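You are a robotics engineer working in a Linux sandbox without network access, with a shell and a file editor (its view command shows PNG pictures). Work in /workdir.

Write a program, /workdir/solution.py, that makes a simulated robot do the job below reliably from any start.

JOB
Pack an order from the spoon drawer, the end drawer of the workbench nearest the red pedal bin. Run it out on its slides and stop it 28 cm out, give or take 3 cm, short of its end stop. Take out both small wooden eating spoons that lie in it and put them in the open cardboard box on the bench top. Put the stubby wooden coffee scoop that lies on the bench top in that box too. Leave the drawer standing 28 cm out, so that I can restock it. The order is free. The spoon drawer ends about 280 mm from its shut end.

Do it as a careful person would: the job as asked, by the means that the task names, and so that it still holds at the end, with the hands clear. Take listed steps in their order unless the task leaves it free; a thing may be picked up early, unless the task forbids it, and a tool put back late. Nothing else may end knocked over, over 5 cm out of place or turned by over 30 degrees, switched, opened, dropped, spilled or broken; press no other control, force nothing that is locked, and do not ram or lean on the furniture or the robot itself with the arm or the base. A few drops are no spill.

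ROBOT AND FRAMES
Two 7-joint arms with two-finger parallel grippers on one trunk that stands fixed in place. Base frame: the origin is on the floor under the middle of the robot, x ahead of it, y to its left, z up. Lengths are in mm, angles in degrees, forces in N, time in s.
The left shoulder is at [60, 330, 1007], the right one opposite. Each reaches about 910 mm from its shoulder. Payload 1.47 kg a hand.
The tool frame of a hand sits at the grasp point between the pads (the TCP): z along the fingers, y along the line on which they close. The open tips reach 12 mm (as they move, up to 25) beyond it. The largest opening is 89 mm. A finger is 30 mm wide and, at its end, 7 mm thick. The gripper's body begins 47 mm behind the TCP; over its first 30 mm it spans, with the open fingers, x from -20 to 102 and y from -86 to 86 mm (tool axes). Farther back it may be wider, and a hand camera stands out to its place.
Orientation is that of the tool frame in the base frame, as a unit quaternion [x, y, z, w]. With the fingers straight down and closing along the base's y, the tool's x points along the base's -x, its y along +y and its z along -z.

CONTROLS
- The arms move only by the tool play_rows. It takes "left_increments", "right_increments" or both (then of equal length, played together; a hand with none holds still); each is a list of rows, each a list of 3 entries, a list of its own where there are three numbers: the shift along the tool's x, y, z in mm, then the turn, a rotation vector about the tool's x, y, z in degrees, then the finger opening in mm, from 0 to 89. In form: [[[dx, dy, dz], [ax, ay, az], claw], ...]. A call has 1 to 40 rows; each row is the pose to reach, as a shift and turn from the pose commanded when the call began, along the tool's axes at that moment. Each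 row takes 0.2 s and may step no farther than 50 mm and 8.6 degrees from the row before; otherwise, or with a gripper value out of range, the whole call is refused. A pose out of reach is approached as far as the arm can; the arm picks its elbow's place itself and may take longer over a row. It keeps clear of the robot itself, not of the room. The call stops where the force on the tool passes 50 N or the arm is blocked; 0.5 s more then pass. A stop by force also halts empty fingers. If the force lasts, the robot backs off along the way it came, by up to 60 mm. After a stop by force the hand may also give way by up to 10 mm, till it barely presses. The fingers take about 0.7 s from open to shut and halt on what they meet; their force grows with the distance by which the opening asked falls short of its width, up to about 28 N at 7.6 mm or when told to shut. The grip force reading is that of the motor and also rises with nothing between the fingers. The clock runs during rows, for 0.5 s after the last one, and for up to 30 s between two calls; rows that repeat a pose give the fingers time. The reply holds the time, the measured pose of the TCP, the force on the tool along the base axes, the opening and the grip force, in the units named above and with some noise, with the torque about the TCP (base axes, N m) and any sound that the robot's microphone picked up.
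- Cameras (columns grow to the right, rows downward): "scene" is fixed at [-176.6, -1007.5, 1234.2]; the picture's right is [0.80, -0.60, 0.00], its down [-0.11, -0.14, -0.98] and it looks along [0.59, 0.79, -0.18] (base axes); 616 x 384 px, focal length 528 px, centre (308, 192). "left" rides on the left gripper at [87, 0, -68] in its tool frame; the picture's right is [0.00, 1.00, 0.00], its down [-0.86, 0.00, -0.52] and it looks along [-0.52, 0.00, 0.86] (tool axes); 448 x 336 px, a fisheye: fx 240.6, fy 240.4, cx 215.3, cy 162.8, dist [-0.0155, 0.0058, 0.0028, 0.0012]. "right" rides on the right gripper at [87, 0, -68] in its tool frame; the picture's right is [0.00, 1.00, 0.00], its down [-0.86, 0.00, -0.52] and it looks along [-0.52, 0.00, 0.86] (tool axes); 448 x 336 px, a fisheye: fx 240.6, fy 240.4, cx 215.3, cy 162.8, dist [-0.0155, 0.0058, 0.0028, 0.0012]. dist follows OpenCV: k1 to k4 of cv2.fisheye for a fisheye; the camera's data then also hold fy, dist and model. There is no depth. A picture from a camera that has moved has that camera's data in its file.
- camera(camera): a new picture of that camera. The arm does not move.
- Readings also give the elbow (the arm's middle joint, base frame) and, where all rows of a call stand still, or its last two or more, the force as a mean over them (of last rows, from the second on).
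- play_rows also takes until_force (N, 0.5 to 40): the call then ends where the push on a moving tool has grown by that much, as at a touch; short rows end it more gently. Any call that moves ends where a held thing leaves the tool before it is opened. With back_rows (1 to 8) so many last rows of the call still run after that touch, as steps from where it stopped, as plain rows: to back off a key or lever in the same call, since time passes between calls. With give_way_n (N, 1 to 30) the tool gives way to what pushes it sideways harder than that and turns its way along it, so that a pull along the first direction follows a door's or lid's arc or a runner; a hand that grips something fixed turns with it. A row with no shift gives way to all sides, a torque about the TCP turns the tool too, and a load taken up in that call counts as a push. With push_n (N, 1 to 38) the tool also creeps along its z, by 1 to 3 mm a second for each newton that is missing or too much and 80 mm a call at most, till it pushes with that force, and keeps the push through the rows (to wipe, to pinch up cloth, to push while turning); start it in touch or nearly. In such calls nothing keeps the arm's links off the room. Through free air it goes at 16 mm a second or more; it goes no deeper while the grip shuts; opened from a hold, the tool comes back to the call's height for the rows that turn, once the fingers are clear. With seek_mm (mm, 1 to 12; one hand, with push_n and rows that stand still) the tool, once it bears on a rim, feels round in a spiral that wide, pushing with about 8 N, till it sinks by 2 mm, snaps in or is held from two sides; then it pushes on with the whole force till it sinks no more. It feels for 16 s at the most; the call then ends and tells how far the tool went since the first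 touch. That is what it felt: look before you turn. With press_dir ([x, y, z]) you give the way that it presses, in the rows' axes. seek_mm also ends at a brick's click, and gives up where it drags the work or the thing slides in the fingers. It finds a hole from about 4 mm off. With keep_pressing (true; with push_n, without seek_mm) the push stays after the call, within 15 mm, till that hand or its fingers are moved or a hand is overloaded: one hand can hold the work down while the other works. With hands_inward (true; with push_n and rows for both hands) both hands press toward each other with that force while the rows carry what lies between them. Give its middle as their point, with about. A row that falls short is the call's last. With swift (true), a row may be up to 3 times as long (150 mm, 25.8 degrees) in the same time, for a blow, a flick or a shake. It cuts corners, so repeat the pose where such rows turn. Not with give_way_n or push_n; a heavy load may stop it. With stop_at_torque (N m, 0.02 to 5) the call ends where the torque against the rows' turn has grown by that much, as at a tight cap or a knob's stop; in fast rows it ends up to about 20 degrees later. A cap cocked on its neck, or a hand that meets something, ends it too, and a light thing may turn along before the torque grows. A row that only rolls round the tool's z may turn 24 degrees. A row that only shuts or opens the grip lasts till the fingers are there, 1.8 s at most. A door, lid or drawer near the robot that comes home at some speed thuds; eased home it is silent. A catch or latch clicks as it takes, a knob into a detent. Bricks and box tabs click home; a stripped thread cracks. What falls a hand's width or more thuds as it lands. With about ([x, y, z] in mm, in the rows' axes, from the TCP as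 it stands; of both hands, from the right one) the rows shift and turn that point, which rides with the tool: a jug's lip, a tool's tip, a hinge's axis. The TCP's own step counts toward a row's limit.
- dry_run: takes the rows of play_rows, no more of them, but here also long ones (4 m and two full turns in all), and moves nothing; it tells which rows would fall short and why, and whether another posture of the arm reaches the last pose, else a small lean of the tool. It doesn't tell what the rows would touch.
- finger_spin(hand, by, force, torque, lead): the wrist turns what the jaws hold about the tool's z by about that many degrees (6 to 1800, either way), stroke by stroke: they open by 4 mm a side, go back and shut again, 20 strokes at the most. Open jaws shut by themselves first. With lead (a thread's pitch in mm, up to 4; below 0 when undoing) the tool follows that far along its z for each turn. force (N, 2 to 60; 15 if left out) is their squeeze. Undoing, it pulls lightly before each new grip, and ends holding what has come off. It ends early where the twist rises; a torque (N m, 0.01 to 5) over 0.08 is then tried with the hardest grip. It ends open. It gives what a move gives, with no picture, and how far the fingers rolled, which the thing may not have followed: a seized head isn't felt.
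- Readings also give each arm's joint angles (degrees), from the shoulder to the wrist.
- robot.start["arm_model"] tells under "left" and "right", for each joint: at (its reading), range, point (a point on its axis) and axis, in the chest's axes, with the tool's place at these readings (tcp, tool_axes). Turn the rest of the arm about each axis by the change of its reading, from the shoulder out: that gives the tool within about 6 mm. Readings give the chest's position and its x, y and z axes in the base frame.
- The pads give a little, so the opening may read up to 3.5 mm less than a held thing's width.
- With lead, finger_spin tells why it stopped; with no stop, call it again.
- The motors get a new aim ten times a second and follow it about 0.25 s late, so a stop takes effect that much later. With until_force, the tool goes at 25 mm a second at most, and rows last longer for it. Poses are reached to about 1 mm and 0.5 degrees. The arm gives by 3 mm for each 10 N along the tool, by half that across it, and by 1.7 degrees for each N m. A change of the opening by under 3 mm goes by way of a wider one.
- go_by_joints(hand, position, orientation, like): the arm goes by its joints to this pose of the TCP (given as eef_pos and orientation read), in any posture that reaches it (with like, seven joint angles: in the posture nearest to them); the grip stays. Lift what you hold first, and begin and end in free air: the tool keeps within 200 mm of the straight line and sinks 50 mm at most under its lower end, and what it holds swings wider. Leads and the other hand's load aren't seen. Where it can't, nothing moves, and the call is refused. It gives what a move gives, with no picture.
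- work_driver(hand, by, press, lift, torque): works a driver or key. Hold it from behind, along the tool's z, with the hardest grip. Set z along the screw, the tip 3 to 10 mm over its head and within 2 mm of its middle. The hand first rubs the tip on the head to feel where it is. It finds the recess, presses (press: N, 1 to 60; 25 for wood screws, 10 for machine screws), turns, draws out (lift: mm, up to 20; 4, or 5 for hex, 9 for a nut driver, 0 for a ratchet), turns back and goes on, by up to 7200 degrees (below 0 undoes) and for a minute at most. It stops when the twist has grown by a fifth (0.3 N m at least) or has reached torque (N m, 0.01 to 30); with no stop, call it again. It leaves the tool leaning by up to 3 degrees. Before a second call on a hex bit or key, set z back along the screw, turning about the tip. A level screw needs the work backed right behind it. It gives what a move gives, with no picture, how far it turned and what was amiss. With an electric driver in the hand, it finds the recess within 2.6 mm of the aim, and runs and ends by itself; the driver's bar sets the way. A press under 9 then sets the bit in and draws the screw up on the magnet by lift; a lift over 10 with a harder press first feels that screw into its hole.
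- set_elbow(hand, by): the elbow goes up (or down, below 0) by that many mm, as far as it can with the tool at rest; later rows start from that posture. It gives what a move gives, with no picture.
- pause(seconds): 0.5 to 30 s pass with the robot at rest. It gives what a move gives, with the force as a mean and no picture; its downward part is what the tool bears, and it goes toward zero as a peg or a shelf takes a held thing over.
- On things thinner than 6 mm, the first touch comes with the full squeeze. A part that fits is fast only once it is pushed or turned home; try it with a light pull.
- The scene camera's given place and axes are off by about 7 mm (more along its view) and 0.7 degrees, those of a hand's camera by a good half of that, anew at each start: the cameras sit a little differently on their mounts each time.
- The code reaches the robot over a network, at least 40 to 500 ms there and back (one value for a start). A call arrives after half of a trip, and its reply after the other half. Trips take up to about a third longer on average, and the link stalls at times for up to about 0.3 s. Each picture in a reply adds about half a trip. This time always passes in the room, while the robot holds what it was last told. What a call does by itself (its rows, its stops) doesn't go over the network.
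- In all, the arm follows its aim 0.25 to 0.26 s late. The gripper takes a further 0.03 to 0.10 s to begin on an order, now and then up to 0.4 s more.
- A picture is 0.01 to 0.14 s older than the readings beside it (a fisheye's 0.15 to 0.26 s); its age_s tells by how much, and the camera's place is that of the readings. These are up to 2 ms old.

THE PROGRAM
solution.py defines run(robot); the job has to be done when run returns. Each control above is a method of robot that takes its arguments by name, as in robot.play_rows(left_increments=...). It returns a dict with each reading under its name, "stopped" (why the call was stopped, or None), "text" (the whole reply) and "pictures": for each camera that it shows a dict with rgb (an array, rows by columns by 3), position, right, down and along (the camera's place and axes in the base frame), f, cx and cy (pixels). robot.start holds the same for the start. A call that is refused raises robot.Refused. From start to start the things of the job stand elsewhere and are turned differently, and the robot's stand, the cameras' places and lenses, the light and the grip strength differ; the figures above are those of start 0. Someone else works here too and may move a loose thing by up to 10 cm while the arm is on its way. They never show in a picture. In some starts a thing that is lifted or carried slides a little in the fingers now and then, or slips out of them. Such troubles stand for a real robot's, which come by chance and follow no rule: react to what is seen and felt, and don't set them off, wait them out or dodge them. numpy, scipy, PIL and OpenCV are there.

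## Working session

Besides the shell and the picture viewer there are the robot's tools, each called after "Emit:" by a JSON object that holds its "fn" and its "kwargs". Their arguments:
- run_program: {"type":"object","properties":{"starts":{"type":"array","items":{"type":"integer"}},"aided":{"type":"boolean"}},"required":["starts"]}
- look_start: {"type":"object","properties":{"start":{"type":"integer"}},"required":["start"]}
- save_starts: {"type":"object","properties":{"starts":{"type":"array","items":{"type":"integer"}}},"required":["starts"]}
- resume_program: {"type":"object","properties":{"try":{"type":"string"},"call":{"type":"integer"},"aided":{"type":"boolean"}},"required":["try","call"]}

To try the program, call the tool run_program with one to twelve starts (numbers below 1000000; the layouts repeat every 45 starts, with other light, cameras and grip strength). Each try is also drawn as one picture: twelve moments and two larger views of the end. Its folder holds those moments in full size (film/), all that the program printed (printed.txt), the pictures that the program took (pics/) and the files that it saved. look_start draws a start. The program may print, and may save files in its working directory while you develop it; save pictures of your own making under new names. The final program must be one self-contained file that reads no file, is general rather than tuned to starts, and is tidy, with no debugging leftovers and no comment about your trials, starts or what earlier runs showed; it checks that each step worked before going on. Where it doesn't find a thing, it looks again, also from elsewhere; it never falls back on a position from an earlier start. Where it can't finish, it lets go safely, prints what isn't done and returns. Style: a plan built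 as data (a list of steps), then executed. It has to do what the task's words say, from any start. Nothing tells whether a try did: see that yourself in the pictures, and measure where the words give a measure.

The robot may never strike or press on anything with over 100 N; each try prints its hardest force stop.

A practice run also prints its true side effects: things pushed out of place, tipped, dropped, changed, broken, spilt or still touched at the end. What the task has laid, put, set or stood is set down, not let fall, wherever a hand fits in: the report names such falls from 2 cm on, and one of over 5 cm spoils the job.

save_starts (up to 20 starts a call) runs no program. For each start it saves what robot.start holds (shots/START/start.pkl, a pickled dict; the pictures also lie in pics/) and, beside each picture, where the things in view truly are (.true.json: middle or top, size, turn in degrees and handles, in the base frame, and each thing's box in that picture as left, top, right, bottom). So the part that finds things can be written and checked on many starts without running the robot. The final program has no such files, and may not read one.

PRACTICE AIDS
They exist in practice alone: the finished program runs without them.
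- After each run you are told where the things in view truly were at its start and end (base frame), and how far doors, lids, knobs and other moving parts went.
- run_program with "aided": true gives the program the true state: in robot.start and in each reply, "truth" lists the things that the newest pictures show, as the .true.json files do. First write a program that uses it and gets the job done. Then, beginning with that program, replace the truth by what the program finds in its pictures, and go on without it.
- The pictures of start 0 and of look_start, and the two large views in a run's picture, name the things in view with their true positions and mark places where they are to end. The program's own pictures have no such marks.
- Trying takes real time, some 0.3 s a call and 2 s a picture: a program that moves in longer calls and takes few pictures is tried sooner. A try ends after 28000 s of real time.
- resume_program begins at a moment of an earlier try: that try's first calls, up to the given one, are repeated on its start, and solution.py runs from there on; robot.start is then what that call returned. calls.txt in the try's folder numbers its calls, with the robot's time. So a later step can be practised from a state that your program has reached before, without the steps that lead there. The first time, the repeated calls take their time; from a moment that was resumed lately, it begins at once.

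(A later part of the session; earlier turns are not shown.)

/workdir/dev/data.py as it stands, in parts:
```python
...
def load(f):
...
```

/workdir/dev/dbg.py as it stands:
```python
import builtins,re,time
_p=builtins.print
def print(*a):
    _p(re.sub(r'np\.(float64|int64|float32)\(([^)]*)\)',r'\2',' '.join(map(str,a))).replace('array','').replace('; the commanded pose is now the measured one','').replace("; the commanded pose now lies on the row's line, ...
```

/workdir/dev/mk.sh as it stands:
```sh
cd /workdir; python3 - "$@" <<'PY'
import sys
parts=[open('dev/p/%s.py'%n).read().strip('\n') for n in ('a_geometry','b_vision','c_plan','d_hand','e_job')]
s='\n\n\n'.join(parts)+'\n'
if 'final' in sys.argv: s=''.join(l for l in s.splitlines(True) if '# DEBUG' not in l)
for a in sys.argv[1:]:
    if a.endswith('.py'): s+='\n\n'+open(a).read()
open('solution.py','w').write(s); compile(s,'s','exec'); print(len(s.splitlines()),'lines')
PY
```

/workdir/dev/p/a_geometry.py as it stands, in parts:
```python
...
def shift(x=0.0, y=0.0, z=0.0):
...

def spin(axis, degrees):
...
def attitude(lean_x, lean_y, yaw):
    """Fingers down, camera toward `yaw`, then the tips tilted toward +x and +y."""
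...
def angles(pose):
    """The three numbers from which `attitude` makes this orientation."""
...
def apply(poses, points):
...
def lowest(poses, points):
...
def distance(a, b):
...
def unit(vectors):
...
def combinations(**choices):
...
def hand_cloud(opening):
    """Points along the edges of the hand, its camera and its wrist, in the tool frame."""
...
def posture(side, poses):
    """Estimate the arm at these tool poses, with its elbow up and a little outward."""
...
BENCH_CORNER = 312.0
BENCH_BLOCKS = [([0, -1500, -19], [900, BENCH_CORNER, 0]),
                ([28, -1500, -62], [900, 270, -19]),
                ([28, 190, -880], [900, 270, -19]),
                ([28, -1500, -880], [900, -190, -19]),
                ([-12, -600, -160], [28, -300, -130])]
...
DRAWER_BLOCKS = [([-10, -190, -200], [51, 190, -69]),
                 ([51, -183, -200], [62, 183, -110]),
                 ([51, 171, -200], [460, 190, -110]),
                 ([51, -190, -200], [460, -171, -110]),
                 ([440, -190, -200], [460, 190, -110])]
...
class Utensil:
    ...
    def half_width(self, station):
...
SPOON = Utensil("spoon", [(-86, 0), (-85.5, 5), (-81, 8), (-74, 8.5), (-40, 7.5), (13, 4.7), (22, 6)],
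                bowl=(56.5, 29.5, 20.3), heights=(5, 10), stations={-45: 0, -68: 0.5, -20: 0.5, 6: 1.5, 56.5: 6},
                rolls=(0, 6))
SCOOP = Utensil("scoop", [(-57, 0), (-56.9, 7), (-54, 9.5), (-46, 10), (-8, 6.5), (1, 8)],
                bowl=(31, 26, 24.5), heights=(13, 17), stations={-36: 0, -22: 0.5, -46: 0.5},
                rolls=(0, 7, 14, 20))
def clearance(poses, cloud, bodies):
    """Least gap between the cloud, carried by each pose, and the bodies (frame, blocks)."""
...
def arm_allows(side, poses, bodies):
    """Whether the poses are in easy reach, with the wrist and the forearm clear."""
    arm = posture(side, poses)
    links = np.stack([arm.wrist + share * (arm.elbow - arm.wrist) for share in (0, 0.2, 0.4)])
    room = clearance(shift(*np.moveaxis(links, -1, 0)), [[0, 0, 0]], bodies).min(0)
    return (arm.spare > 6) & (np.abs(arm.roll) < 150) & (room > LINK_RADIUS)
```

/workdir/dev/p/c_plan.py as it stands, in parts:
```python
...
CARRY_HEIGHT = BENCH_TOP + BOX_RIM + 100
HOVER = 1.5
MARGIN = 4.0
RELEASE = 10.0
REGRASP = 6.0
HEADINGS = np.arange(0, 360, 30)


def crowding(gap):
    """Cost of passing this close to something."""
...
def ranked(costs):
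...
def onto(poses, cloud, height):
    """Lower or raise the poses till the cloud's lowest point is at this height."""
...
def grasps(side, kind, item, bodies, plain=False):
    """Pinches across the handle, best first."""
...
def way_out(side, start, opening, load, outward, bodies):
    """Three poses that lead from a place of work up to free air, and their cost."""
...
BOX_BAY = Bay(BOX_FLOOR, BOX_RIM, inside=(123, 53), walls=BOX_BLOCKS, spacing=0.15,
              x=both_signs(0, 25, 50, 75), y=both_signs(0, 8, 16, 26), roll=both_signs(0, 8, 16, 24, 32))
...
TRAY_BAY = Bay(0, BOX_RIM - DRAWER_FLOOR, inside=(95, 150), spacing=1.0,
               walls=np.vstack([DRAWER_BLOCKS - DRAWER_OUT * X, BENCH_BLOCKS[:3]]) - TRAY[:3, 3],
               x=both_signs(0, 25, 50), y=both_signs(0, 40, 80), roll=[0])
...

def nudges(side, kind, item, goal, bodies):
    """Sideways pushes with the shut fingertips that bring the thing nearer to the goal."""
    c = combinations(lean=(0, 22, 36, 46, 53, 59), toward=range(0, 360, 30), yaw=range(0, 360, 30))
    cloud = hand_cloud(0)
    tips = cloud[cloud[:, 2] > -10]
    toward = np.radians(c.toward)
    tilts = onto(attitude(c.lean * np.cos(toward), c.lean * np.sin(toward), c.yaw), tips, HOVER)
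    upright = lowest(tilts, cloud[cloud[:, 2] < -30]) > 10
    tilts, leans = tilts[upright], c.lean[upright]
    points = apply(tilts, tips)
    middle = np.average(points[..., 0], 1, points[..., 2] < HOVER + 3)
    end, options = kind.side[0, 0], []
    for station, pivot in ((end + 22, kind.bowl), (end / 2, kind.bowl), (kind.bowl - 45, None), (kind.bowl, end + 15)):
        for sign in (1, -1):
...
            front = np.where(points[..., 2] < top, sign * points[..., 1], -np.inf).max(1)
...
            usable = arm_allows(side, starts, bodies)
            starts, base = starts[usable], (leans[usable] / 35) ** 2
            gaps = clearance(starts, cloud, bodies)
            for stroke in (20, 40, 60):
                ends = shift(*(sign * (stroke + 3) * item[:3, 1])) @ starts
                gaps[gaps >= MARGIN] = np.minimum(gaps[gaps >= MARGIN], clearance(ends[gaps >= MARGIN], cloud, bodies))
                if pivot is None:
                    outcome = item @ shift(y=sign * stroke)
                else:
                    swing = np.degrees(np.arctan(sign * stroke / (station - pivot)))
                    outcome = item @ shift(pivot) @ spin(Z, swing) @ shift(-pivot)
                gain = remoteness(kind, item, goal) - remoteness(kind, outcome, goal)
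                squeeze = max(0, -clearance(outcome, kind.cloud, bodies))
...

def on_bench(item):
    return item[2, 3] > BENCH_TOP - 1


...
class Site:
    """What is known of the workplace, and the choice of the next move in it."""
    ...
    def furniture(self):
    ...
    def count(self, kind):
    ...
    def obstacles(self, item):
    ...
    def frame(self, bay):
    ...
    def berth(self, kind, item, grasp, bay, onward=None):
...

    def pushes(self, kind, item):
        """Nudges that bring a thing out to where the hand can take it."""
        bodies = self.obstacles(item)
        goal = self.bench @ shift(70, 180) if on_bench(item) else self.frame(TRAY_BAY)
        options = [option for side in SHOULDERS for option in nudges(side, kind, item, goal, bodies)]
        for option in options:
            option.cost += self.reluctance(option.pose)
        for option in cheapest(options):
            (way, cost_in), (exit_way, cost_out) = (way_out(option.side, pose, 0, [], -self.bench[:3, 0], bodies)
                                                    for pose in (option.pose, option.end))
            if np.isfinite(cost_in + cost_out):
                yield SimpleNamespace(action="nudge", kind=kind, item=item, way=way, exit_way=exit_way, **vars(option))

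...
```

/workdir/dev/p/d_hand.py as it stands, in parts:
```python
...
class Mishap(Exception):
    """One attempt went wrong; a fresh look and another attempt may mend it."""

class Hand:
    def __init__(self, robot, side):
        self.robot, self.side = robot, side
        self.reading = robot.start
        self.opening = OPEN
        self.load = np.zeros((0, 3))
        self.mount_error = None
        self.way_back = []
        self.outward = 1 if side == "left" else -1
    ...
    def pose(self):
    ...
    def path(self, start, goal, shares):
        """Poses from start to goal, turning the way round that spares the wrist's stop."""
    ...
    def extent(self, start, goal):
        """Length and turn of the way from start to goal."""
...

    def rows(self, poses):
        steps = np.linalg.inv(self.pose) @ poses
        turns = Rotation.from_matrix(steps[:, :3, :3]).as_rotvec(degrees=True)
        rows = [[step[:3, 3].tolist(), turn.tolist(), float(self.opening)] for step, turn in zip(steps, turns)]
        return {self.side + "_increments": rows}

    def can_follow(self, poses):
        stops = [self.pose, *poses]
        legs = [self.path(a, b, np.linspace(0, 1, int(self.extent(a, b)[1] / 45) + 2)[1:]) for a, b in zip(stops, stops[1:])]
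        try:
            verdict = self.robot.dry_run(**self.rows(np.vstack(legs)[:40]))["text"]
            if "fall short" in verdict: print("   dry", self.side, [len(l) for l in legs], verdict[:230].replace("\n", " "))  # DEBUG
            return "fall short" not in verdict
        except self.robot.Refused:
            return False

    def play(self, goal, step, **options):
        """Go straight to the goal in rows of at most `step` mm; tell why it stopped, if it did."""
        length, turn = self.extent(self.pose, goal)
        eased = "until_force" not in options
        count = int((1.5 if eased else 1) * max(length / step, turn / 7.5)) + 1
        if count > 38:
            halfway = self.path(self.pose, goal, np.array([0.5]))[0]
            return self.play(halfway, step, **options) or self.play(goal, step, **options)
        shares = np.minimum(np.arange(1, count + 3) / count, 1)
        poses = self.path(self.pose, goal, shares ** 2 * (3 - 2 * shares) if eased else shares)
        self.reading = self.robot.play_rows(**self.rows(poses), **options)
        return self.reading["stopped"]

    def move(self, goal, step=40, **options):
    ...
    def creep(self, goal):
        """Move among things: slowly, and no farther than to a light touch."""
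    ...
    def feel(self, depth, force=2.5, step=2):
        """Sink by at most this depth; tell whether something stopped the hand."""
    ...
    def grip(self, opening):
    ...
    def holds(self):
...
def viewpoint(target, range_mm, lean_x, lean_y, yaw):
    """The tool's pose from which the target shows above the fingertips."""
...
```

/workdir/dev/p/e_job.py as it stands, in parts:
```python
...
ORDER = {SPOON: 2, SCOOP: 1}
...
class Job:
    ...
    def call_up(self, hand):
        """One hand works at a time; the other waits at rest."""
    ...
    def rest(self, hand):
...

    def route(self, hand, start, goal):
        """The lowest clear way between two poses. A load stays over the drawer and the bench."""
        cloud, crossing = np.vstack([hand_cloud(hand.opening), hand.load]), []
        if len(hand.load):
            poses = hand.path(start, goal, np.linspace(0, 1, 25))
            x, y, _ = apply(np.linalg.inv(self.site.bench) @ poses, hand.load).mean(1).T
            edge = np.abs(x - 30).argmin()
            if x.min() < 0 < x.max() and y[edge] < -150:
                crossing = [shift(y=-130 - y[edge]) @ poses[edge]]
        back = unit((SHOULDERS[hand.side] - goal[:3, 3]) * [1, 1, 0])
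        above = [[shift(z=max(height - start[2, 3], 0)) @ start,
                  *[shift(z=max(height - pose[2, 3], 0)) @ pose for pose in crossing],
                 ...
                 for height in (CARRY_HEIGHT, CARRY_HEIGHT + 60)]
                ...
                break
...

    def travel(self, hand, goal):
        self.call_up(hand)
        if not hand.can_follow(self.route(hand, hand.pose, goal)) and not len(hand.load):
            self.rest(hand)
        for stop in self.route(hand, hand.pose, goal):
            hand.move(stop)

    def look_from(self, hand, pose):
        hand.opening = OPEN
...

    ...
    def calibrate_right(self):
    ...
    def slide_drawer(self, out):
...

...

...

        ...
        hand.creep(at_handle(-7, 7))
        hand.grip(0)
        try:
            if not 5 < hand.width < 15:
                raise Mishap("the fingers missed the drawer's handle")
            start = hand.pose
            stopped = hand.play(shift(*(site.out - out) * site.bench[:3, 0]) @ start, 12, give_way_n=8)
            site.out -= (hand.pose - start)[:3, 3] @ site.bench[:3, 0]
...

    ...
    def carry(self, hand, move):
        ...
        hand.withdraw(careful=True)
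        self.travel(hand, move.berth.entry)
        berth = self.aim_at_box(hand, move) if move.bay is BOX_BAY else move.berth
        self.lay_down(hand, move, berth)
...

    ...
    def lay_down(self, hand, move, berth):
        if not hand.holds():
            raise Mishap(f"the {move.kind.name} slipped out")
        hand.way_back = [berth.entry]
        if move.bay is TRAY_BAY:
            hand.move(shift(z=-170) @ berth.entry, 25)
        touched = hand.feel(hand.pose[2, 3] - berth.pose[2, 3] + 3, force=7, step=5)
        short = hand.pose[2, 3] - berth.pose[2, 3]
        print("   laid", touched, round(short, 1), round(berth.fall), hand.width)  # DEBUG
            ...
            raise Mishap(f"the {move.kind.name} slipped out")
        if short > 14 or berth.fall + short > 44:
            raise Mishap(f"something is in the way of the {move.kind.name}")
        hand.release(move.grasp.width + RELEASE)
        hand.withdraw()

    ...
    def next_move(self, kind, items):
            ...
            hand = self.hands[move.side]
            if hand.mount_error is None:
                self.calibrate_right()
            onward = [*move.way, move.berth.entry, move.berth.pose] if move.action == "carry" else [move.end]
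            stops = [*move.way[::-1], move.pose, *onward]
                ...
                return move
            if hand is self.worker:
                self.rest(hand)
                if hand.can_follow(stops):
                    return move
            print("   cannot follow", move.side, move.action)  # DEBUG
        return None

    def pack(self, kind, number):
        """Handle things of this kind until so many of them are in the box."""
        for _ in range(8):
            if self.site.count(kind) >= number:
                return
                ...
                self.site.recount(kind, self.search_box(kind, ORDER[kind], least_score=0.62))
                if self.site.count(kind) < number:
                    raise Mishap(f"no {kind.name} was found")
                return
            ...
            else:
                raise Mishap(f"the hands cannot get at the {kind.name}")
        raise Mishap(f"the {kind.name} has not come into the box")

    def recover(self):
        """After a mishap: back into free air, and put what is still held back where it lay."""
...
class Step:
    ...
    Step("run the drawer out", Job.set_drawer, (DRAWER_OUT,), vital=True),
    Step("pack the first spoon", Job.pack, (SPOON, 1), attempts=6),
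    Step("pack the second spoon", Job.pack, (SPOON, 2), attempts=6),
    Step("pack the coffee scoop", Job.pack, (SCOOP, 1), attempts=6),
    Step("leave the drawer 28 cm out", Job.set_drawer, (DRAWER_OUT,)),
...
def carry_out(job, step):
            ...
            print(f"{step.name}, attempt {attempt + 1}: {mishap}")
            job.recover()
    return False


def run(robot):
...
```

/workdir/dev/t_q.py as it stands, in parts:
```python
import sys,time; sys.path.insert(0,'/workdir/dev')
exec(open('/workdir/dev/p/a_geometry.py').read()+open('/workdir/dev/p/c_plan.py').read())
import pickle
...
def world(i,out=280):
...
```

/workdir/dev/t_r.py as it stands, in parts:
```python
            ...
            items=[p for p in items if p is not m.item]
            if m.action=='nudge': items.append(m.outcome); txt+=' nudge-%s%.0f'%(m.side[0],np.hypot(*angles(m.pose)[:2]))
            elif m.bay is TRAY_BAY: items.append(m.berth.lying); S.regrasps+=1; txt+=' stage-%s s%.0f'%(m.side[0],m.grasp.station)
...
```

```bash
cd /workdir; awk '$4=="camera"{printf "%s:%s ", $1,$2}' runs/025_start3/calls.txt | cut -c1-200; echo; cat > dev/e11.py <<'EOF'
def tp(t,z): return shift(t['centre'][0],t['centre'][1],z)@spin(Z,t['yaw'])
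def run(robot):
    h=Hand(robot,'left'); tr=robot.camera(camera='left')['truth']
    hd=[t for t in tr if 'spoon drawer' in t['name']][0]; bench=shift(hd['handles'][0][0]+5+hd['now'],hd['handles'][0][1],880); drawer=bench@shift(-hd['now'])
    bodies=[(bench,BENCH_BLOCKS),(drawer,DRAWER_BLOCKS)]
    def spoon(near):
        T=[t for t in robot.camera(camera='left')['truth'] if 'eating' in t['name']]
        return min(T,key=lambda t:np.linalg.norm(np.array(t['centre'][:2])-near[:2])) if T else None
    def inhand():
        t=spoon(h.pose[:3,3]); 
        return t and (*np.int32(np.round(apply(np.linalg.inv(h.pose),np.array([t['centre']]))[0])).tolist(),t['tilt'],h.width)
    home=bench@shift(-115,45,-182)@spin(Z,75); t=spoon(home[:3,3])
    for st in STATIONS:
        item=tp(t,698); G=grasps('left',SPOON,item,bodies)
        def par(g):
            R=np.linalg.inv(g.held)[:3,:3]; return np.degrees(np.arcsin(R[0,2])),np.degrees(np.arcsin(R[2,1]))
        for g in sorted(G,key=lambda g:abs(g.station-st)+abs(par(g)[0])+abs(par(g)[1])+g.cost/20+20*(g.held[0,0]<0)):
            way,c=way_out('left',g.pose,g.opening,apply(g.held,SPOON.cloud),-X,bodies)
            if np.isfinite(c): break
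        else: print('no grasp',t['centre']); break
        h.opening=g.opening; h.move(shift(z=1000-h.pose[2,3])@h.pose); h.move(shift(z=-70)@way[2]); h.move(way[1],25); h.move(way[0],20); h.creep(shift(z=3)@g.pose); h.feel(10); h.move(shift(z=1.2)@h.pose); h.grip(0)
        print('grasp',g.station,np.round(par(g)),inhand()); t0=h.reading['t']
        try:
            h.move(way[1],20); print(' ',inhand()); up=shift(z=40)@home@np.linalg.inv(g.held); h.move(shift(z=110)@up); print(' ',inhand())
            for k in range(3):
                h.move(up); h.move(shift(z=130)@up); print(' ',inhand())
            h.move(up); h.feel(45,4,5)
        except Mishap as m: print('  OUT',round(h.reading['t']-t0,1),str(m)[35:70])
        h.grip(g.width+14); h.play(shift(z=120)@h.pose,25); h.opening=50; h.move(viewpoint(home[:3,3],360,25,0,0)); t=spoon(home[:3,3])
STATIONS=[56.5,56.5,56.5,56.5,-45,-45,-45,56.5,56.5]
EOF
sh dev/mk.sh dev/dbg.py dev/e11.py
```

```text
5:10.7 8:15.4 11:19.7 14:24.1 17:30.5 22:37.4 34:64.5 37:65.9 40:68.6 46:84.1 61:117.7 64:120.0 69:127.7 72:130.7 78:148.7 96:203.1 99:205.9 105:220.4 121:253.4 124:255.6 129:263.3 132:266.0 138:282.1

1382 lines
```

Emit:
{"fn": "resume_program", "kwargs": {"try": "025_start3", "call": 34, "aided": true}}

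```text
start 3: the program ran to its end; ended at 445 s after 212 calls; force stops 0; side effects: none; picture: runs/026_start3/film.png
truly, at the start (base frame, mm): spoon drawer middle [866.0, 48.0, 723.0], slid to 0.0 (shut 0.0, open 330.0); order box middle [766.0, -34.0, 925.0], turned -73.0 degrees; finished coffee scoop middle [872.0, 217.0, 890.0], turned 3.0 degrees
truly, at the end (base frame, mm): spoon drawer middle [594.0, 48.0, 723.0], slid to 271.9 (shut 0.0, open 330.0); finished eating spoon middle [555.0, 92.0, 704.0], turned 75.0 degrees; order box middle [766.0, -34.0, 925.0], turned -73.0 degrees; finished eating spoon middle [750.0, -41.0, 704.0], turned -46.0 degrees; finished coffee scoop middle [872.0, 217.0, 890.0], turned 3.0 degrees
truly, parts that move: spoon drawer slides from 0 (shut) to 330 (open) mm: 0 at the start, 0 to 280 on the way, 271.9 at the end
grasp 56.5 [0. 0.] (57, -1, 18, 0, 39.7)
 (55, -2, 31, 12, 39.7)
 (56, -1, 32, 13, 39.7)
 (55, -1, 32, 13, 39.7)
 (56, -2, 31, 13, 39.7)
 (55, -3, 34, 16, 39.7)
grasp 56.5 [0. 0.] (-57, 1, 18, 0, 39.6)
 (-57, 2, 18, 1, 39.6)
 (-57, 1, 18, 1, 39.6)
 (-58, 3, 22, 4, 39.6)
 (-57, 2, 22, 4, 39.6)
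 (-57, 3, 22, 4, 39.6)
grasp 56.5 [0. 0.] (-55, 0, 18, 0, 39.8)
 (-55, -1, 18, 0, 39.8)
 (-54, -1, 19, 0, 39.8)
 (-54, -1, 18, 0, 39.8)
 (-54, 0, 18, 0, 39.8)
 (-55, 0, 23, 5, 39.7)
grasp 56.5 [0. 0.] (-55, 1, 18, 1, 39.5)
 OUT 3.0 ed in row 9 (left hand): the held t
grasp -45.0 [0. 0.] (46, -2, 19, 0, 17.0)
 (46, -1, 19, 0, 17.0)
 (45, -1, 20, 1, 17.0)
 (45, -1, 20, 0, 17.0)
 (45, -1, 20, 2, 17.0)
 (46, -1, 20, 2, 17.0)
grasp -45.0 [-0. 0.] (45, 0, 20, 0, 16.9)
 OUT 2.6 ed in row 10 (left hand): the held 
grasp -45.0 [0. 0.] (45, -1, 20, 0, 16.8)
 OUT 3.0 ed in row 10 (left hand): the held 
grasp 56.5 [-0. 0.] (-57, -2, 18, 0, 39.9)
 (-56, -2, 19, 0, 39.9)
 (-57, -1, 18, 0, 39.9)
 (-57, -1, 18, 0, 39.9)
 (-56, -2, 18, 0, 39.9)
 (-57, -1, 18, 0, 39.9)
grasp 56.5 [0. 0.] (-58, 0, 18, 0, 39.7)
 (-57, -1, 18, 1, 39.3)
 (-58, 0, 18, 0, 39.3)
 (-57, 0, 19, 0, 39.3)
 (-57, 0, 22, 3, 39.3)
 (-57, 0, 21, 3, 39.3)
```

```bash
cd /workdir; cat dev/data.py | head -30; python3 - <<'EOF'
import sys,pickle,glob; sys.path.insert(0,'dev')
exec(open('dev/p/a_geometry.py').read())
st=pickle.load(open(glob.glob('shots/*/start.pkl')[0],'rb'))
m=st['arm_model']['left']; print(type(m), m.keys() if isinstance(m,dict) else '')
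for side in ('left','right'):
    m=st['arm_model'][side]; J=m['joints'] if 'joints' in m else m
    print([j['range'] for j in J] if isinstance(J,list) else J)
    P=shift(*st[side+'_eef_pos']); P[:3,:3]=Rotation.from_quat(st[side+'_orientation']).as_matrix()
    print(side,posture(side,P).roll,st[side+'_joint angles'][6])
    print(posture(side,shift(300,480*(1 if side=='left' else -1),1250)@attitude(0,0,0)).roll)
EOF
```

```text
import sys; sys.path.insert(0,'/workdir/dev')
import glob,pickle,re,numpy as np
def logs():
    out={}
    for f in sorted(glob.glob('/workdir/runs/0[01][0-9]_start*/log.pkl')):
        n=int(re.search(r'runs/(\d+)_',f).group(1))
        if n<=12: out[int(re.search(r'start(\d+)',f).group(1))]=f
    return dict(sorted(out.items()))
def load(f):
    L=pickle.load(open(f,'rb')); return L
def truth(e,name): return [t for t in (e[3] or []) if name in t['name']]
def shot_truth(i):
    import json; th={}
    for c in ['scene','left','right']:
        for t in json.load(open(f'/workdir/shots/{i}/pics/000_{c}.true.json'))['things']: th[t['name']]=t
    return th
<class 'dict'> dict_keys(['at', 'range', 'point', 'axis', 'slides', 'tcp', 'tool_axes'])
{'at': [43.74, -14.12, -9.32, 85.36, -2.39, 108.57, -146.07], 'range': [[-175.0, 175.0], [-116.0, 118.0], [-175.0, 175.0], [-3.0, 181.0], [-175.0, 175.0], [-95.0, 178.0], [-175.0, 175.0]], 'point': [[60.0, 330.0, 0.0], [60.0, 330.0, 0.0], [8.4, 379.4, 284.1], [50.5, 350.8, 296.8], [301.3, 186.0, 479.3], [301.3, 186.0, 479.3], [364.3, 143.6, 382.2]], 'axis': [[0.0, 0.0, -1.0], [0.6913, 0.7225, 0.0], [0.1763, -0.1687, -0.9698], [0.5688, 0.8216, -0.0395], [-0.7865, 0.5292, -0.3184], [0.5582, 0.8297, 0.0], [0.0001, 0.0, 1.0]], 'slides': [False, False, False, False, False, False, False], 'tcp': [364.3, 143.6, 232.4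], 'tool_axes': [[-1.0, 0.0001, 0.0001], [0.0001, 1.0, 0.0], [-0.0001, 0.0, -1.0]]}
left -136.91685080163595 -146.1
-5.877267661373839
{'at': [55.39, -14.38, -17.16, 89.93, -4.31, 103.8, -142.28], 'range': [[-175.0, 175.0], [-116.0, 118.0], [-175.0, 175.0], [-3.0, 181.0], [-175.0, 175.0], [-95.0, 178.0], [-175.0, 175.0]], 'point': [[60.0, -330.0, 0.0], [60.0, -330.0, 0.0], [18.7, -389.9, 283.8], [59.0, -358.7, 296.3], [311.1, -171.2, 453.0], [311.1, -171.2, 453.0], [371.2, -124.7, 356.0]], 'axis': [[0.0, 0.0, 1.0], [-0.823, 0.568, 0.0], [-0.1411, -0.2045, 0.9687], [-0.6241, 0.7779, 0.0733], [0.7683, 0.594, 0.2385], [-0.6117, 0.7911, 0.0003], [-0.0002, 0.0002, -1.0]], 'slides': [False, False, False, False, False, False, False], 'tcp': [371.2, -124.6, 206.2], 'tool_axes': [[-1.0, 0.0001, 0.0002], [0.0001, 1.0, 0.0002], [-0.0002, 0.0002, -1.0]]}
right 135.51908426000819 -142.3
5.877267661373819
```

```bash
cd /workdir; cat > dev/ed.py <<'EOF'
def sub(f,pairs):
    f='/workdir/dev/p/'+f; s=open(f).read()
    for a,b in pairs:
        assert a in s,(f,a)
        s=s.replace(a,b)
    open(f,'w').write(s)
def between(f,a,b,new):
    f='/workdir/dev/p/'+f; s=open(f).read(); i=s.index(a); j=s.index(b,i) if b else len(s); open(f,'w').write(s[:i]+new+s[j:])
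A,B,C,D,E='a_geometry.py b_vision.py c_plan.py d_hand.py e_job.py'.split()
EOF
python3 - <<'EOF'
exec(open('/workdir/dev/ed.py').read())
sub(A,[("stations={-45: 0, -68: 0.5, -20: 0.5, 6: 1.5, 56.5: 6}","stations={-45: 0, -57: 0.3, -25: 0.5, -7: 1.5, 56.5: 3, -70: 7}"),
("(np.abs(arm.roll) < 150)","(np.abs(arm.roll) < 142)")])
sub(C,[("""            top = np.interp(station, *kind.points[:len(kind.points) // 2, ::2].T) + 7
            front = np.where(points[..., 2] < top, sign * points[..., 1], -np.inf).max(1)
            starts = item @ shift(station - middle, -sign * (kind.half_width(station) + 3 + front)) @ tilts
""","""            along = points[..., 0] + (station - middle)[:, None]
            low = points[..., 2] < np.interp(along, *kind.points[:len(kind.points) // 2, ::2].T) + 8
            standoff = np.where(low, sign * points[..., 1] + kind.half_width(along), -np.inf).max(1) + 4
            starts = item @ shift(station - middle, -sign * standoff) @ tilts
"""),("sign * (stroke + 3) *","sign * (stroke + 4) *")])
between(D,"    def rows(self","    def can_follow(",'''    def rows(self, poses):
        rows, before = [], np.zeros(3)
        for step in np.linalg.inv(self.pose) @ poses:
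            turn = Rotation.from_matrix(step[:3, :3]).as_rotvec(degrees=True)
            before = min(turn, turn - 360 * unit(turn), key=lambda option: np.linalg.norm(option - before))
            rows.append([step[:3, 3].tolist(), before.tolist(), float(self.opening)])
        return {self.side + "_increments": rows}

''')
sub(D,[("        if count > 38:","        if count > 38 or turn > 165:"),
("""        length, turn = self.extent(self.pose, goal)
        if length < 0.8 and turn < 1 and abs(self.width - self.opening) < 3:
            return
""",""),
('''class Hand:''','''class Impasse(Mishap):
    """Another attempt would end the same way."""


class Hand:''')])
between(E,"    def route(self","    def look_from(",'''    def route(self, hand, goal):
        """The lowest clear way to the goal."""
        start, cloud = hand.pose, np.vstack([hand_cloud(hand.opening), hand.load])
        back = unit((SHOULDERS[hand.side] - goal[:3, 3]) * [1, 1, 0])
        for height in (0, CARRY_HEIGHT, CARRY_HEIGHT + 60):
            rise, fall = height - start[2, 3], height - goal[2, 3]
            stops = [start, *[shift(z=rise) @ start] * int(rise > 5),
                     *[shift(*back * min(fall, 60) + Z * fall) @ goal] * int(fall > 5), goal]
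            poses = np.vstack([hand.path(a, b, np.linspace(0, 1, 20)) for a, b in zip(stops, stops[1:])])
            gaps = clearance(poses, cloud, self.site.furniture())
            if gaps.min() >= min(30, gaps[0] - 2, gaps[-1] - 2):
                break
        return stops[1:]

    def travel(self, hand, goal):
        self.call_up(hand)
        if not len(hand.load) and not hand.can_follow(self.route(hand, goal)):
            self.rest(hand)
        for stop in self.route(hand, goal)[:-1]:
            if hand.play(stop, 40):
                raise Mishap(hand.reading["stopped"])
        hand.move(goal)

    def convey(self, hand, move):
        """Turn the load over the place it came from; keep it over the drawer and the bench after that."""
        entry, bench = move.berth.entry, self.site.bench
        if move.bay is BOX_BAY:
            origin = hand.pose if on_bench(move.item) else self.site.frame(TRAY_BAY)
            turned = shift(*origin[:2, 3], max(CARRY_HEIGHT, entry[2, 3] + 15)) @ attitude(*angles(entry))
            (x, y, _), (to_x, to_y, _) = apply(np.linalg.inv(bench), np.array([turned[:3, 3], entry[:3, 3]]))
            stops = [turned]
            if x < 0 and np.interp(30, [x, to_x], [y, to_y]) < -140:
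                stops.append(shift(*(bench @ [30, -120, 0, 1])[:2], turned[2, 3]) @ attitude(*angles(entry)))
            for stop in stops:
                if arm_allows(hand.side, stop, []):
                    self.travel(hand, stop)
        self.travel(hand, entry)

''')
sub(E,[("        self.travel(hand, move.berth.entry)\n","        self.convey(hand, move)\n"),
("""        hand.grip(0)
        try:
            if not 5 < hand.width < 15:""","""        hand.grip(5)
        try:
            if not 7 < hand.width < 15:"""),
("@ start, 12, give_way_n=8)","@ start, 12)"),
("""        touched = hand.feel(hand.pose[2, 3] - berth.pose[2, 3] + 3, force=7, step=5)
""","""        touched = hand.feel(hand.pose[2, 3] - berth.pose[2, 3] + 1, force=6, step=5)
"""),
("""        if not hand.holds():
            raise Mishap(f"the {move.kind.name} slipped out")
        if short > 14 or berth.fall + short > 44:
            raise Mishap(f"something is in the way of the {move.kind.name}")
""","""        if short > 14 or berth.fall + short > 44:
            raise Mishap(f"the {move.kind.name} did not come down ({hand.reading['stopped']})")
"""),
("""        if not hand.holds():
            raise Mishap(f"the {move.kind.name} slipped out")
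        hand.way_back = [berth.entry]""","""        hand.way_back = [berth.entry]"""),
("""            if hand.mount_error is None:
                self.calibrate_right()
""","""            self.call_up(hand)
            if hand.mount_error is None:
                self.calibrate_right()
"""),
("""            if hand is self.worker:
                self.rest(hand)
                if hand.can_follow(stops):
                    return move
""","""            if distance(hand.pose, hand.rest) > 10:
                self.rest(hand)
                if hand.can_follow(stops):
                    return move
"""),
("""    def pack(self, kind, number):
        \"\"\"Handle things of this kind until so many of them are in the box.\"\"\"
        for _ in range(8):
            if self.site.count(kind) >= number:""","""    def pack(self, kind):
        \"\"\"Handle things of this kind until the box holds as many as the order names.\"\"\"
        for _ in range(12):
            if self.site.count(kind) >= ORDER[kind]:"""),
("if self.site.count(kind) < number:\n                    raise Mishap(f\"no {kind.name} was found\")","if self.site.count(kind) < ORDER[kind]:\n                    raise Impasse(f\"a {kind.name} is nowhere to be seen\")"),
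('raise Mishap(f"the hands cannot get at the {kind.name}")','raise Impasse(f"the hands cannot get at the {kind.name}")'),
('raise Mishap(f"the {kind.name} has not come into the box")','raise Impasse(f"the {kind.name} cannot be brought to where a hand can take it")'),
("""    Step("pack the first spoon", Job.pack, (SPOON, 1), attempts=6),
    Step("pack the second spoon", Job.pack, (SPOON, 2), attempts=6),
    Step("pack the coffee scoop", Job.pack, (SCOOP, 1), attempts=6),""","""    Step("pack both spoons", Job.pack, (SPOON,), attempts=16),
    Step("pack the coffee scoop", Job.pack, (SCOOP,), attempts=10),"""),
("            job.recover()\n","            job.recover()\n            if isinstance(mishap, Impasse):\n                break\n"),
])
EOF
sh dev/mk.sh dev/dbg.py
cat > dev/t_s.py <<'EOF'
import sys
src=open('/workdir/dev/t_q.py').read().split("if __name__")[0]; exec(src)
bench,drawer,box,spoons,scoop=world(int(sys.argv[1])); out=float(sys.argv[2])
S=Site(); S.bench=bench; S.box=box; S.out=out
for y in (-150,-100,0,100,150):
    print('y',y)
    for x in (-180,-120,-60,0,40,80,120):
        row=''
        for yaw in range(0,360,30):
            item=bench@shift(x,y,-182)@spin(Z,yaw)
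            if clearance(shift(z=12)@item,SPOON.cloud,S.furniture()[1:2])<0: row+=' '; continue
            S.in_drawer=[]; b=S.obstacles(item); ok=False
            for g in cheapest(g for s in SHOULDERS for g in grasps(s,SPOON,item,b))[:8]:
                if np.isfinite(way_out(g.side,g.pose,g.opening,apply(g.held,SPOON.cloud),-X,b)[1]): ok=True; break
            row+='G' if ok else ('n' if next(S.pushes(SPOON,item),None) else '.')
        print('%5d'%x,row,flush=True)
EOF
export OMP_NUM_THREADS=1; (timeout 570 python3 dev/t_s.py 35 304 > /tmp/a.txt 2>&1 &  timeout 570 python3 dev/t_s.py 39 304 > /tmp/b.txt 2>&1; wait); paste /tmp/a.txt /tmp/b.txt
```

```text
1361 lines
y -150	y -150
 -180             	 -180             
 -120 .     .     	 -120 .     .     
  -60 .     .     	  -60 .     .     
    0 .     .     	    0 .     .     
   40 .     .     	   40 .     .     
   80             	   80             
  120             	  120             
y -100	y -100
 -180             	 -180             
 -120 GG   GGG   G	 -120 GG   GGG   G
  -60 GG   GGG   G	  -60 GG   GGG   G
    0 Gn   GGG   G	    0 Gn   GGG   G
   40 Gn   GGn   G	   40 Gn   GGn   G
   80             	   80             
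  120             	  120             
y 0	y 0
 -180   GGG   GGG 	 -180   GGG   GGG 
 -120 GGGGGGGGGGGG	 -120 GGGGGGGGGGGG
  -60 GGGGGGGGGGGG	  -60 GGGGGGGGGGGG
    0 GGGnGGGGGnGG	    0 GGGnGGGGGnGG
   40 GGn.nGGGn.nG	   40 GGn.nGGGn.nG
   80   ...   ... 	   80   ...   ... 
  120             	  120             
y 100	y 100
 -180             	 -180             
 -120 GG   GGG   G	 -120 GG   GGG   G
  -60 GG   GGG   G	  -60 GG   GGG   G
    0 GG   GGG   n	    0 GG   GGG   n
   40 GG   nGG   n	   40 GG   nGG   n
   80             	   80             
  120             	  120             
y 150	y 150
 -180             	 -180             
 -120 .     .     	 -120 .     .     
  -60 .     .     	  -60 .     .     
    0 .     .     	    0 .     .     
   40 .     .     	   40 .     .     
   80             	   80             
  120             	  120             
```

```bash
cd /workdir; python3 - <<'EOF'
exec(open('/workdir/dev/ed.py').read())
between(C,"def nudges(","def on_bench(",'''@cache
def fingertip_tilts():
    """Attitudes of the shut hand with its tips just above the ground, and their leans."""
    c = combinations(lean=(0, 12, 24, 36, 46, 53, 59), toward=np.radians(range(0, 360, 30)), yaw=range(0, 360, 15))
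    cloud = hand_cloud(0)
    tilts = attitude(c.lean * np.cos(c.toward), c.lean * np.sin(c.toward), c.yaw)
    tilts = onto(tilts, cloud[cloud[:, 2] > 0], HOVER)
    usable = (lowest(tilts, cloud[cloud[:, 2] < -30]) > 10) & ((c.lean > 0) | (c.toward == 0))
    return tilts[usable], c.lean[usable]


@cache
def touches(kind):
    """Where the shut fingertips can push on a thing, in its frame.

    Each has a contact (x into the thing), a slant of the push from that x, and the
    hand's poses with their costs. The sides are pushed squarely, the ends aslant.
    """
    (end, _), (tip, _) = kind.side[[0, -1]]
    places = [(shift(station, -sign * kind.half_width(station)) @ spin(Z, 90 * sign), 0, [0])
              for station in (end + 22, end / 2, kind.bowl - 45, kind.bowl) for sign in (1, -1)]
    places += [(contact, slant, [-9, 0, 9])
               for contact in (shift(end), shift(tip) @ spin(Z, 180)) for slant in (-END_SLANT, END_SLANT)]
    tilts, leans = fingertip_tilts()
    cloud, found = hand_cloud(0), []
    tips = np.float32(apply(tilts, cloud[cloud[:, 2] > -5]))
    middle = np.average(tips[..., 1], 1, tips[..., 2] < HOVER + 4)
    for contact, slant, offsets in places:
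        outline = np.float32(apply(np.linalg.inv(contact), kind.points[::2]))
        facing = np.abs(unit(tilts[:, :2, :2].swapaxes(1, 2)) @ spin(Z, 0.7 * slant)[:2, 0]).max(1)
        for offset in offsets:
            aside = tips[..., 1] + (offset - middle)[:, None]
            low = np.ma.masked_where(tips[..., 2] > kind.middle_height + 2, aside)
            cover = np.minimum(low.max(1), -low.min(1)).filled(0)
            usable = (cover > 3) & (facing > 0.95) if slant else np.full(len(tilts), True)
            meets = (np.abs(aside[usable, :, None] - outline[:, 1]) < 5) & (tips[usable, :, 2:] < outline[:, 2] + 8)
            standoff = np.where(meets, tips[usable, :, :1] - outline[:, 0], -np.inf).max((1, 2)) + STANDOFF
            found.append(SimpleNamespace(contact=contact, slant=slant, costs=(leans[usable] / 35) ** 2 + abs(slant) / 6,
                                         poses=contact @ shift(-standoff, offset - middle[usable]) @ tilts[usable]))
    return found


def pushed(kind, item, contact, stroke, bodies):
    """Where the thing ends when its contact is carried along the stroke; None if it jams."""
    arm, turn = -contact[:3, 3], 0.0
    for _ in range(4):
        lever = (item @ spin(Z, turn))[:3, :3] @ arm
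        turn += np.degrees(np.cross(stroke / 4, lever)[2] / (lever @ lever + kind.bowl ** 2))
    outcomes = shift(*stroke) @ item @ shift(*-arm) @ spin(Z, turn + np.array(sorted(range(-24, 25, 4), key=abs))) @ shift(*arm)
    free = clearance(outcomes, kind.cloud, bodies) > min(clearance(item, kind.cloud, bodies), 0) - 1
    return outcomes[free.argmax()] if free.any() else None


def nudges(kind, item, awkwardness, bodies):
    """Pushes with the shut fingertips that leave the thing easier to take."""
    cloud, options = hand_cloud(0), []
    for touch in touches(kind):
        direction = (item @ touch.contact @ spin(Z, touch.slant))[:3, 0]
        outcomes = {length: pushed(kind, item, touch.contact, length * direction, bodies) for length in (25, 45, 65)}
        gains = {length: awkwardness(item) - awkwardness(outcome)
                 for length, outcome in outcomes.items() if outcome is not None}
        for side in SHOULDERS if max(gains.values(), default=0) > 3 else ():
            usable = arm_allows(side, item @ touch.poses, bodies)
            starts, costs = item @ touch.poses[usable], touch.costs[usable]
            gaps = clearance(starts, cloud, bodies)
            for length, gain in gains.items():
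                ends, clear = shift(*(length + STANDOFF) * direction) @ starts, gaps >= MARGIN
                gaps[clear] = np.minimum(gaps[clear], clearance(ends[clear], cloud, bodies))
                totals = costs + crowding(gaps) - gain / 3
                options += [SimpleNamespace(side=side, pose=starts[i], end=ends[i], outcome=outcomes[length],
                                            slant=touch.slant,  # DEBUG
                                            cost=totals[i]) for i in ranked(totals)[:3] if gain > 3]
    return options


''')
sub(C,[("REGRASP = 6.0\n","REGRASP = 6.0\nSTANDOFF, END_SLANT = 4.0, 35\n"),
("""        goal = self.bench @ shift(70, 180) if on_bench(item) else self.frame(TRAY_BAY)
        options = [option for side in SHOULDERS for option in nudges(side, kind, item, goal, bodies)]
""","""        options = nudges(kind, item, lambda pose: self.awkwardness(kind, pose), bodies)
"""),
("    def pushes(self","""    def awkwardness(self, kind, item):
        \"\"\"How far the handle lies from open ground within easy reach.\"\"\"
        stations = item @ shift(np.array([station for station in kind.stations if station < 0]))
        x, y, _ = apply(np.linalg.inv(self.bench), stations[:, :3, 3]).T
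        if on_bench(item):
            reach = np.min([distance(stations, shift(*shoulder)) for shoulder in SHOULDERS.values()], 0)
            excesses = [reach - 660, 2 * (80 - clearance(stations, [[0, 0, 0]], self.obstacles(item))),
                        3 * (80 - x), 3 * (y - BENCH_CORNER + 80)]
        else:
            excesses = [x + 50, 2 * (np.abs(y) - 90), 2 * (150 - self.out - x)]
        excess = np.maximum(excesses, 0).sum(0)
        return (excess.min() + excess.mean()) / 2

    def pushes(self""")])
EOF
sed -i "s/txt+=' nudge-%s%.0f'%(m.side\[0\],np.hypot(\*angles(m.pose)\[:2\]))/txt+=' nudge-%s%.0f\/%d'%(m.side[0],np.hypot(*angles(m.pose)[:2]),m.slant)/; s/range(8)/range(12)/" dev/t_r.py
export OMP_NUM_THREADS=1; (timeout 570 python3 dev/t_s.py 35 304 > /tmp/a.txt 2>&1 &  timeout 570 python3 dev/t_r.py "[34,35,39,19,23,44,20,15,31,36,2,3]" > /tmp/b.txt 2>&1; wait); cat /tmp/a.txt /tmp/b.txt
```

```text
y -150
 -180             
 -120 n     n     
  -60 n     n     
    0 n     .     
   40 .     .     
   80             
  120             
y -100
 -180             
 -120 GG   GGG   G
  -60 GG   GGG   G
    0 Gn   GGG   G
   40 Gn   GGn   G
   80             
  120             
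y 0
 -180   GGG   GGG 
 -120 GGGGGGGGGGGG
  -60 GGGGGGGGGGGG
    0 GGGnGGGGGnGG
   40 GGnnnGGGnnnG
   80   n..   ..n 
  120             
y 100
 -180             
 -120 GG   GGG   G
  -60 GG   GGG   G
    0 GG   GGG   n
   40 GG   nGG   n
   80             
  120             
y 150
 -180             
 -120 n     n     
  -60 n     n     
    0 n     .     
   40 .     .     
   80             
  120             
34  PULL STUCK['(45 59 -98)', '(55 -71 179)'] stage-l s-36 r s-46 c6 f17 | t10
35  PULL STUCK['(64 20 93)', '(44 -142 8)'] r s-22 c4 f3 | t6
39  r s-57 c2 f8 | PULL STUCK['(7 148 -10)'] l s-22 c4 f7 | t9
19  r s-57 c44 f29 | PULL nudge-l53/0 stage-l s-70 r s-57 c30 f24 | nudge-l36/0 nudge-l59/0 stage-l s-36 r s-36 c5 f8 | t17
23  nudge-l12/35 r s-57 c35 f24 | nudge-l36/0 PULL nudge-l46/0 stage-l s-45 r s-45 c24 f22 | stage-l s-36 r s-36 c3 f11 | t21
44  r s-70 c31 f23 | PULL nudge-r46/0 stage-l s-45 r s-57 c29 f24 | r s-46 c12 f15 | t15
20  stage-l s56 r s-57 c28 f24 | nudge-r46/0 stage-l s56 r s-57 c30 f24 | stage-l s-36 r s-46 c5 f9 | t18
15  nudge-l24/0 r s-57 c7 f16 | nudge-l53/0 stage-l s-7 r s-57 c5 f8 | stage-l s-22 r s-36 c2 f8 | t16
31  nudge-l46/0 r s-57 c5 f7 | nudge-r36/0 r s-57 c5 f8 | stage-l s-36 r s-22 c2 f8 | t11
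36  nudge-l36/0 l s56 c10 f13 | nudge-l46/0 stage-r s56 r s-45 c4 f6 | l s-22 c4 f7 | t18
2  stage-r s56 r s-45 c2 f6 | nudge-l46/0 r s-45 c9 f5 | r s-22 c7 f11 | t14
3  stage-l s-45 l s-57 c2 f8 | nudge-l53/0 l s-57 c9 f16 | l s-36 c5 f7 | t10
```

```bash
cd /workdir; ls; ls dev dev/p; wc -l dev/p/*.py; cat dev/mk.sh; cat dev/dbg.py; cat dev/ed.py
```

```text
dev
pics
runs
shots
solution.py
start0
tab.py
dev:
base.py
cal.pkl
cam.py
data.py
dbg.py
e1.py
e10.py
e11.py
e2.py
e3.py
e4.py
e5.py
e6.py
e7.py
e8.py
e9.py
ed.py
fk.py
hand.py
match.py
mk.sh
mv.py
mv2.py
p
show.py
t.py
t_b.py
t_cal.py
t_m.py
t_p.py
t_q.py
t_r.py
t_s.py
t_v.py
truth.pkl

dev/p:
a_geometry.py
b_vision.py
c_plan.py
d_hand.py
e_job.py
  230 dev/p/a_geometry.py
  201 dev/p/b_vision.py
  342 dev/p/c_plan.py
  142 dev/p/d_hand.py
  481 dev/p/e_job.py
 1396 total
cd /workdir; python3 - "$@" <<'PY'
import sys
parts=[open('dev/p/%s.py'%n).read().strip('\n') for n in ('a_geometry','b_vision','c_plan','d_hand','e_job')]
s='\n\n\n'.join(parts)+'\n'
if 'final' in sys.argv: s=''.join(l for l in s.splitlines(True) if '# DEBUG' not in l)
for a in sys.argv[1:]:
    if a.endswith('.py'): s+='\n\n'+open(a).read()
open('solution.py','w').write(s); compile(s,'s','exec'); print(len(s.splitlines()),'lines')
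PY
import builtins,re,time
_p=builtins.print
def print(*a):
    _p(re.sub(r'np\.(float64|int64|float32)\(([^)]*)\)',r'\2',' '.join(map(str,a))).replace('array','').replace('; the commanded pose is now the measured one','').replace("; the commanded pose now lies on the row's line, as far along as the tool got",'').replace('the force on the tool changed by as much as was asked','TOUCH').replace('  ',' ').replace('  ',' '),flush=True)
def sub(f,pairs):
    f='/workdir/dev/p/'+f; s=open(f).read()
    for a,b in pairs:
        assert a in s,(f,a)
        s=s.replace(a,b)
    open(f,'w').write(s)
def between(f,a,b,new):
    f='/workdir/dev/p/'+f; s=open(f).read(); i=s.index(a); j=s.index(b,i) if b else len(s); open(f,'w').write(s[:i]+new+s[j:])
A,B,C,D,E='a_geometry.py b_vision.py c_plan.py d_hand.py e_job.py'.split()
```

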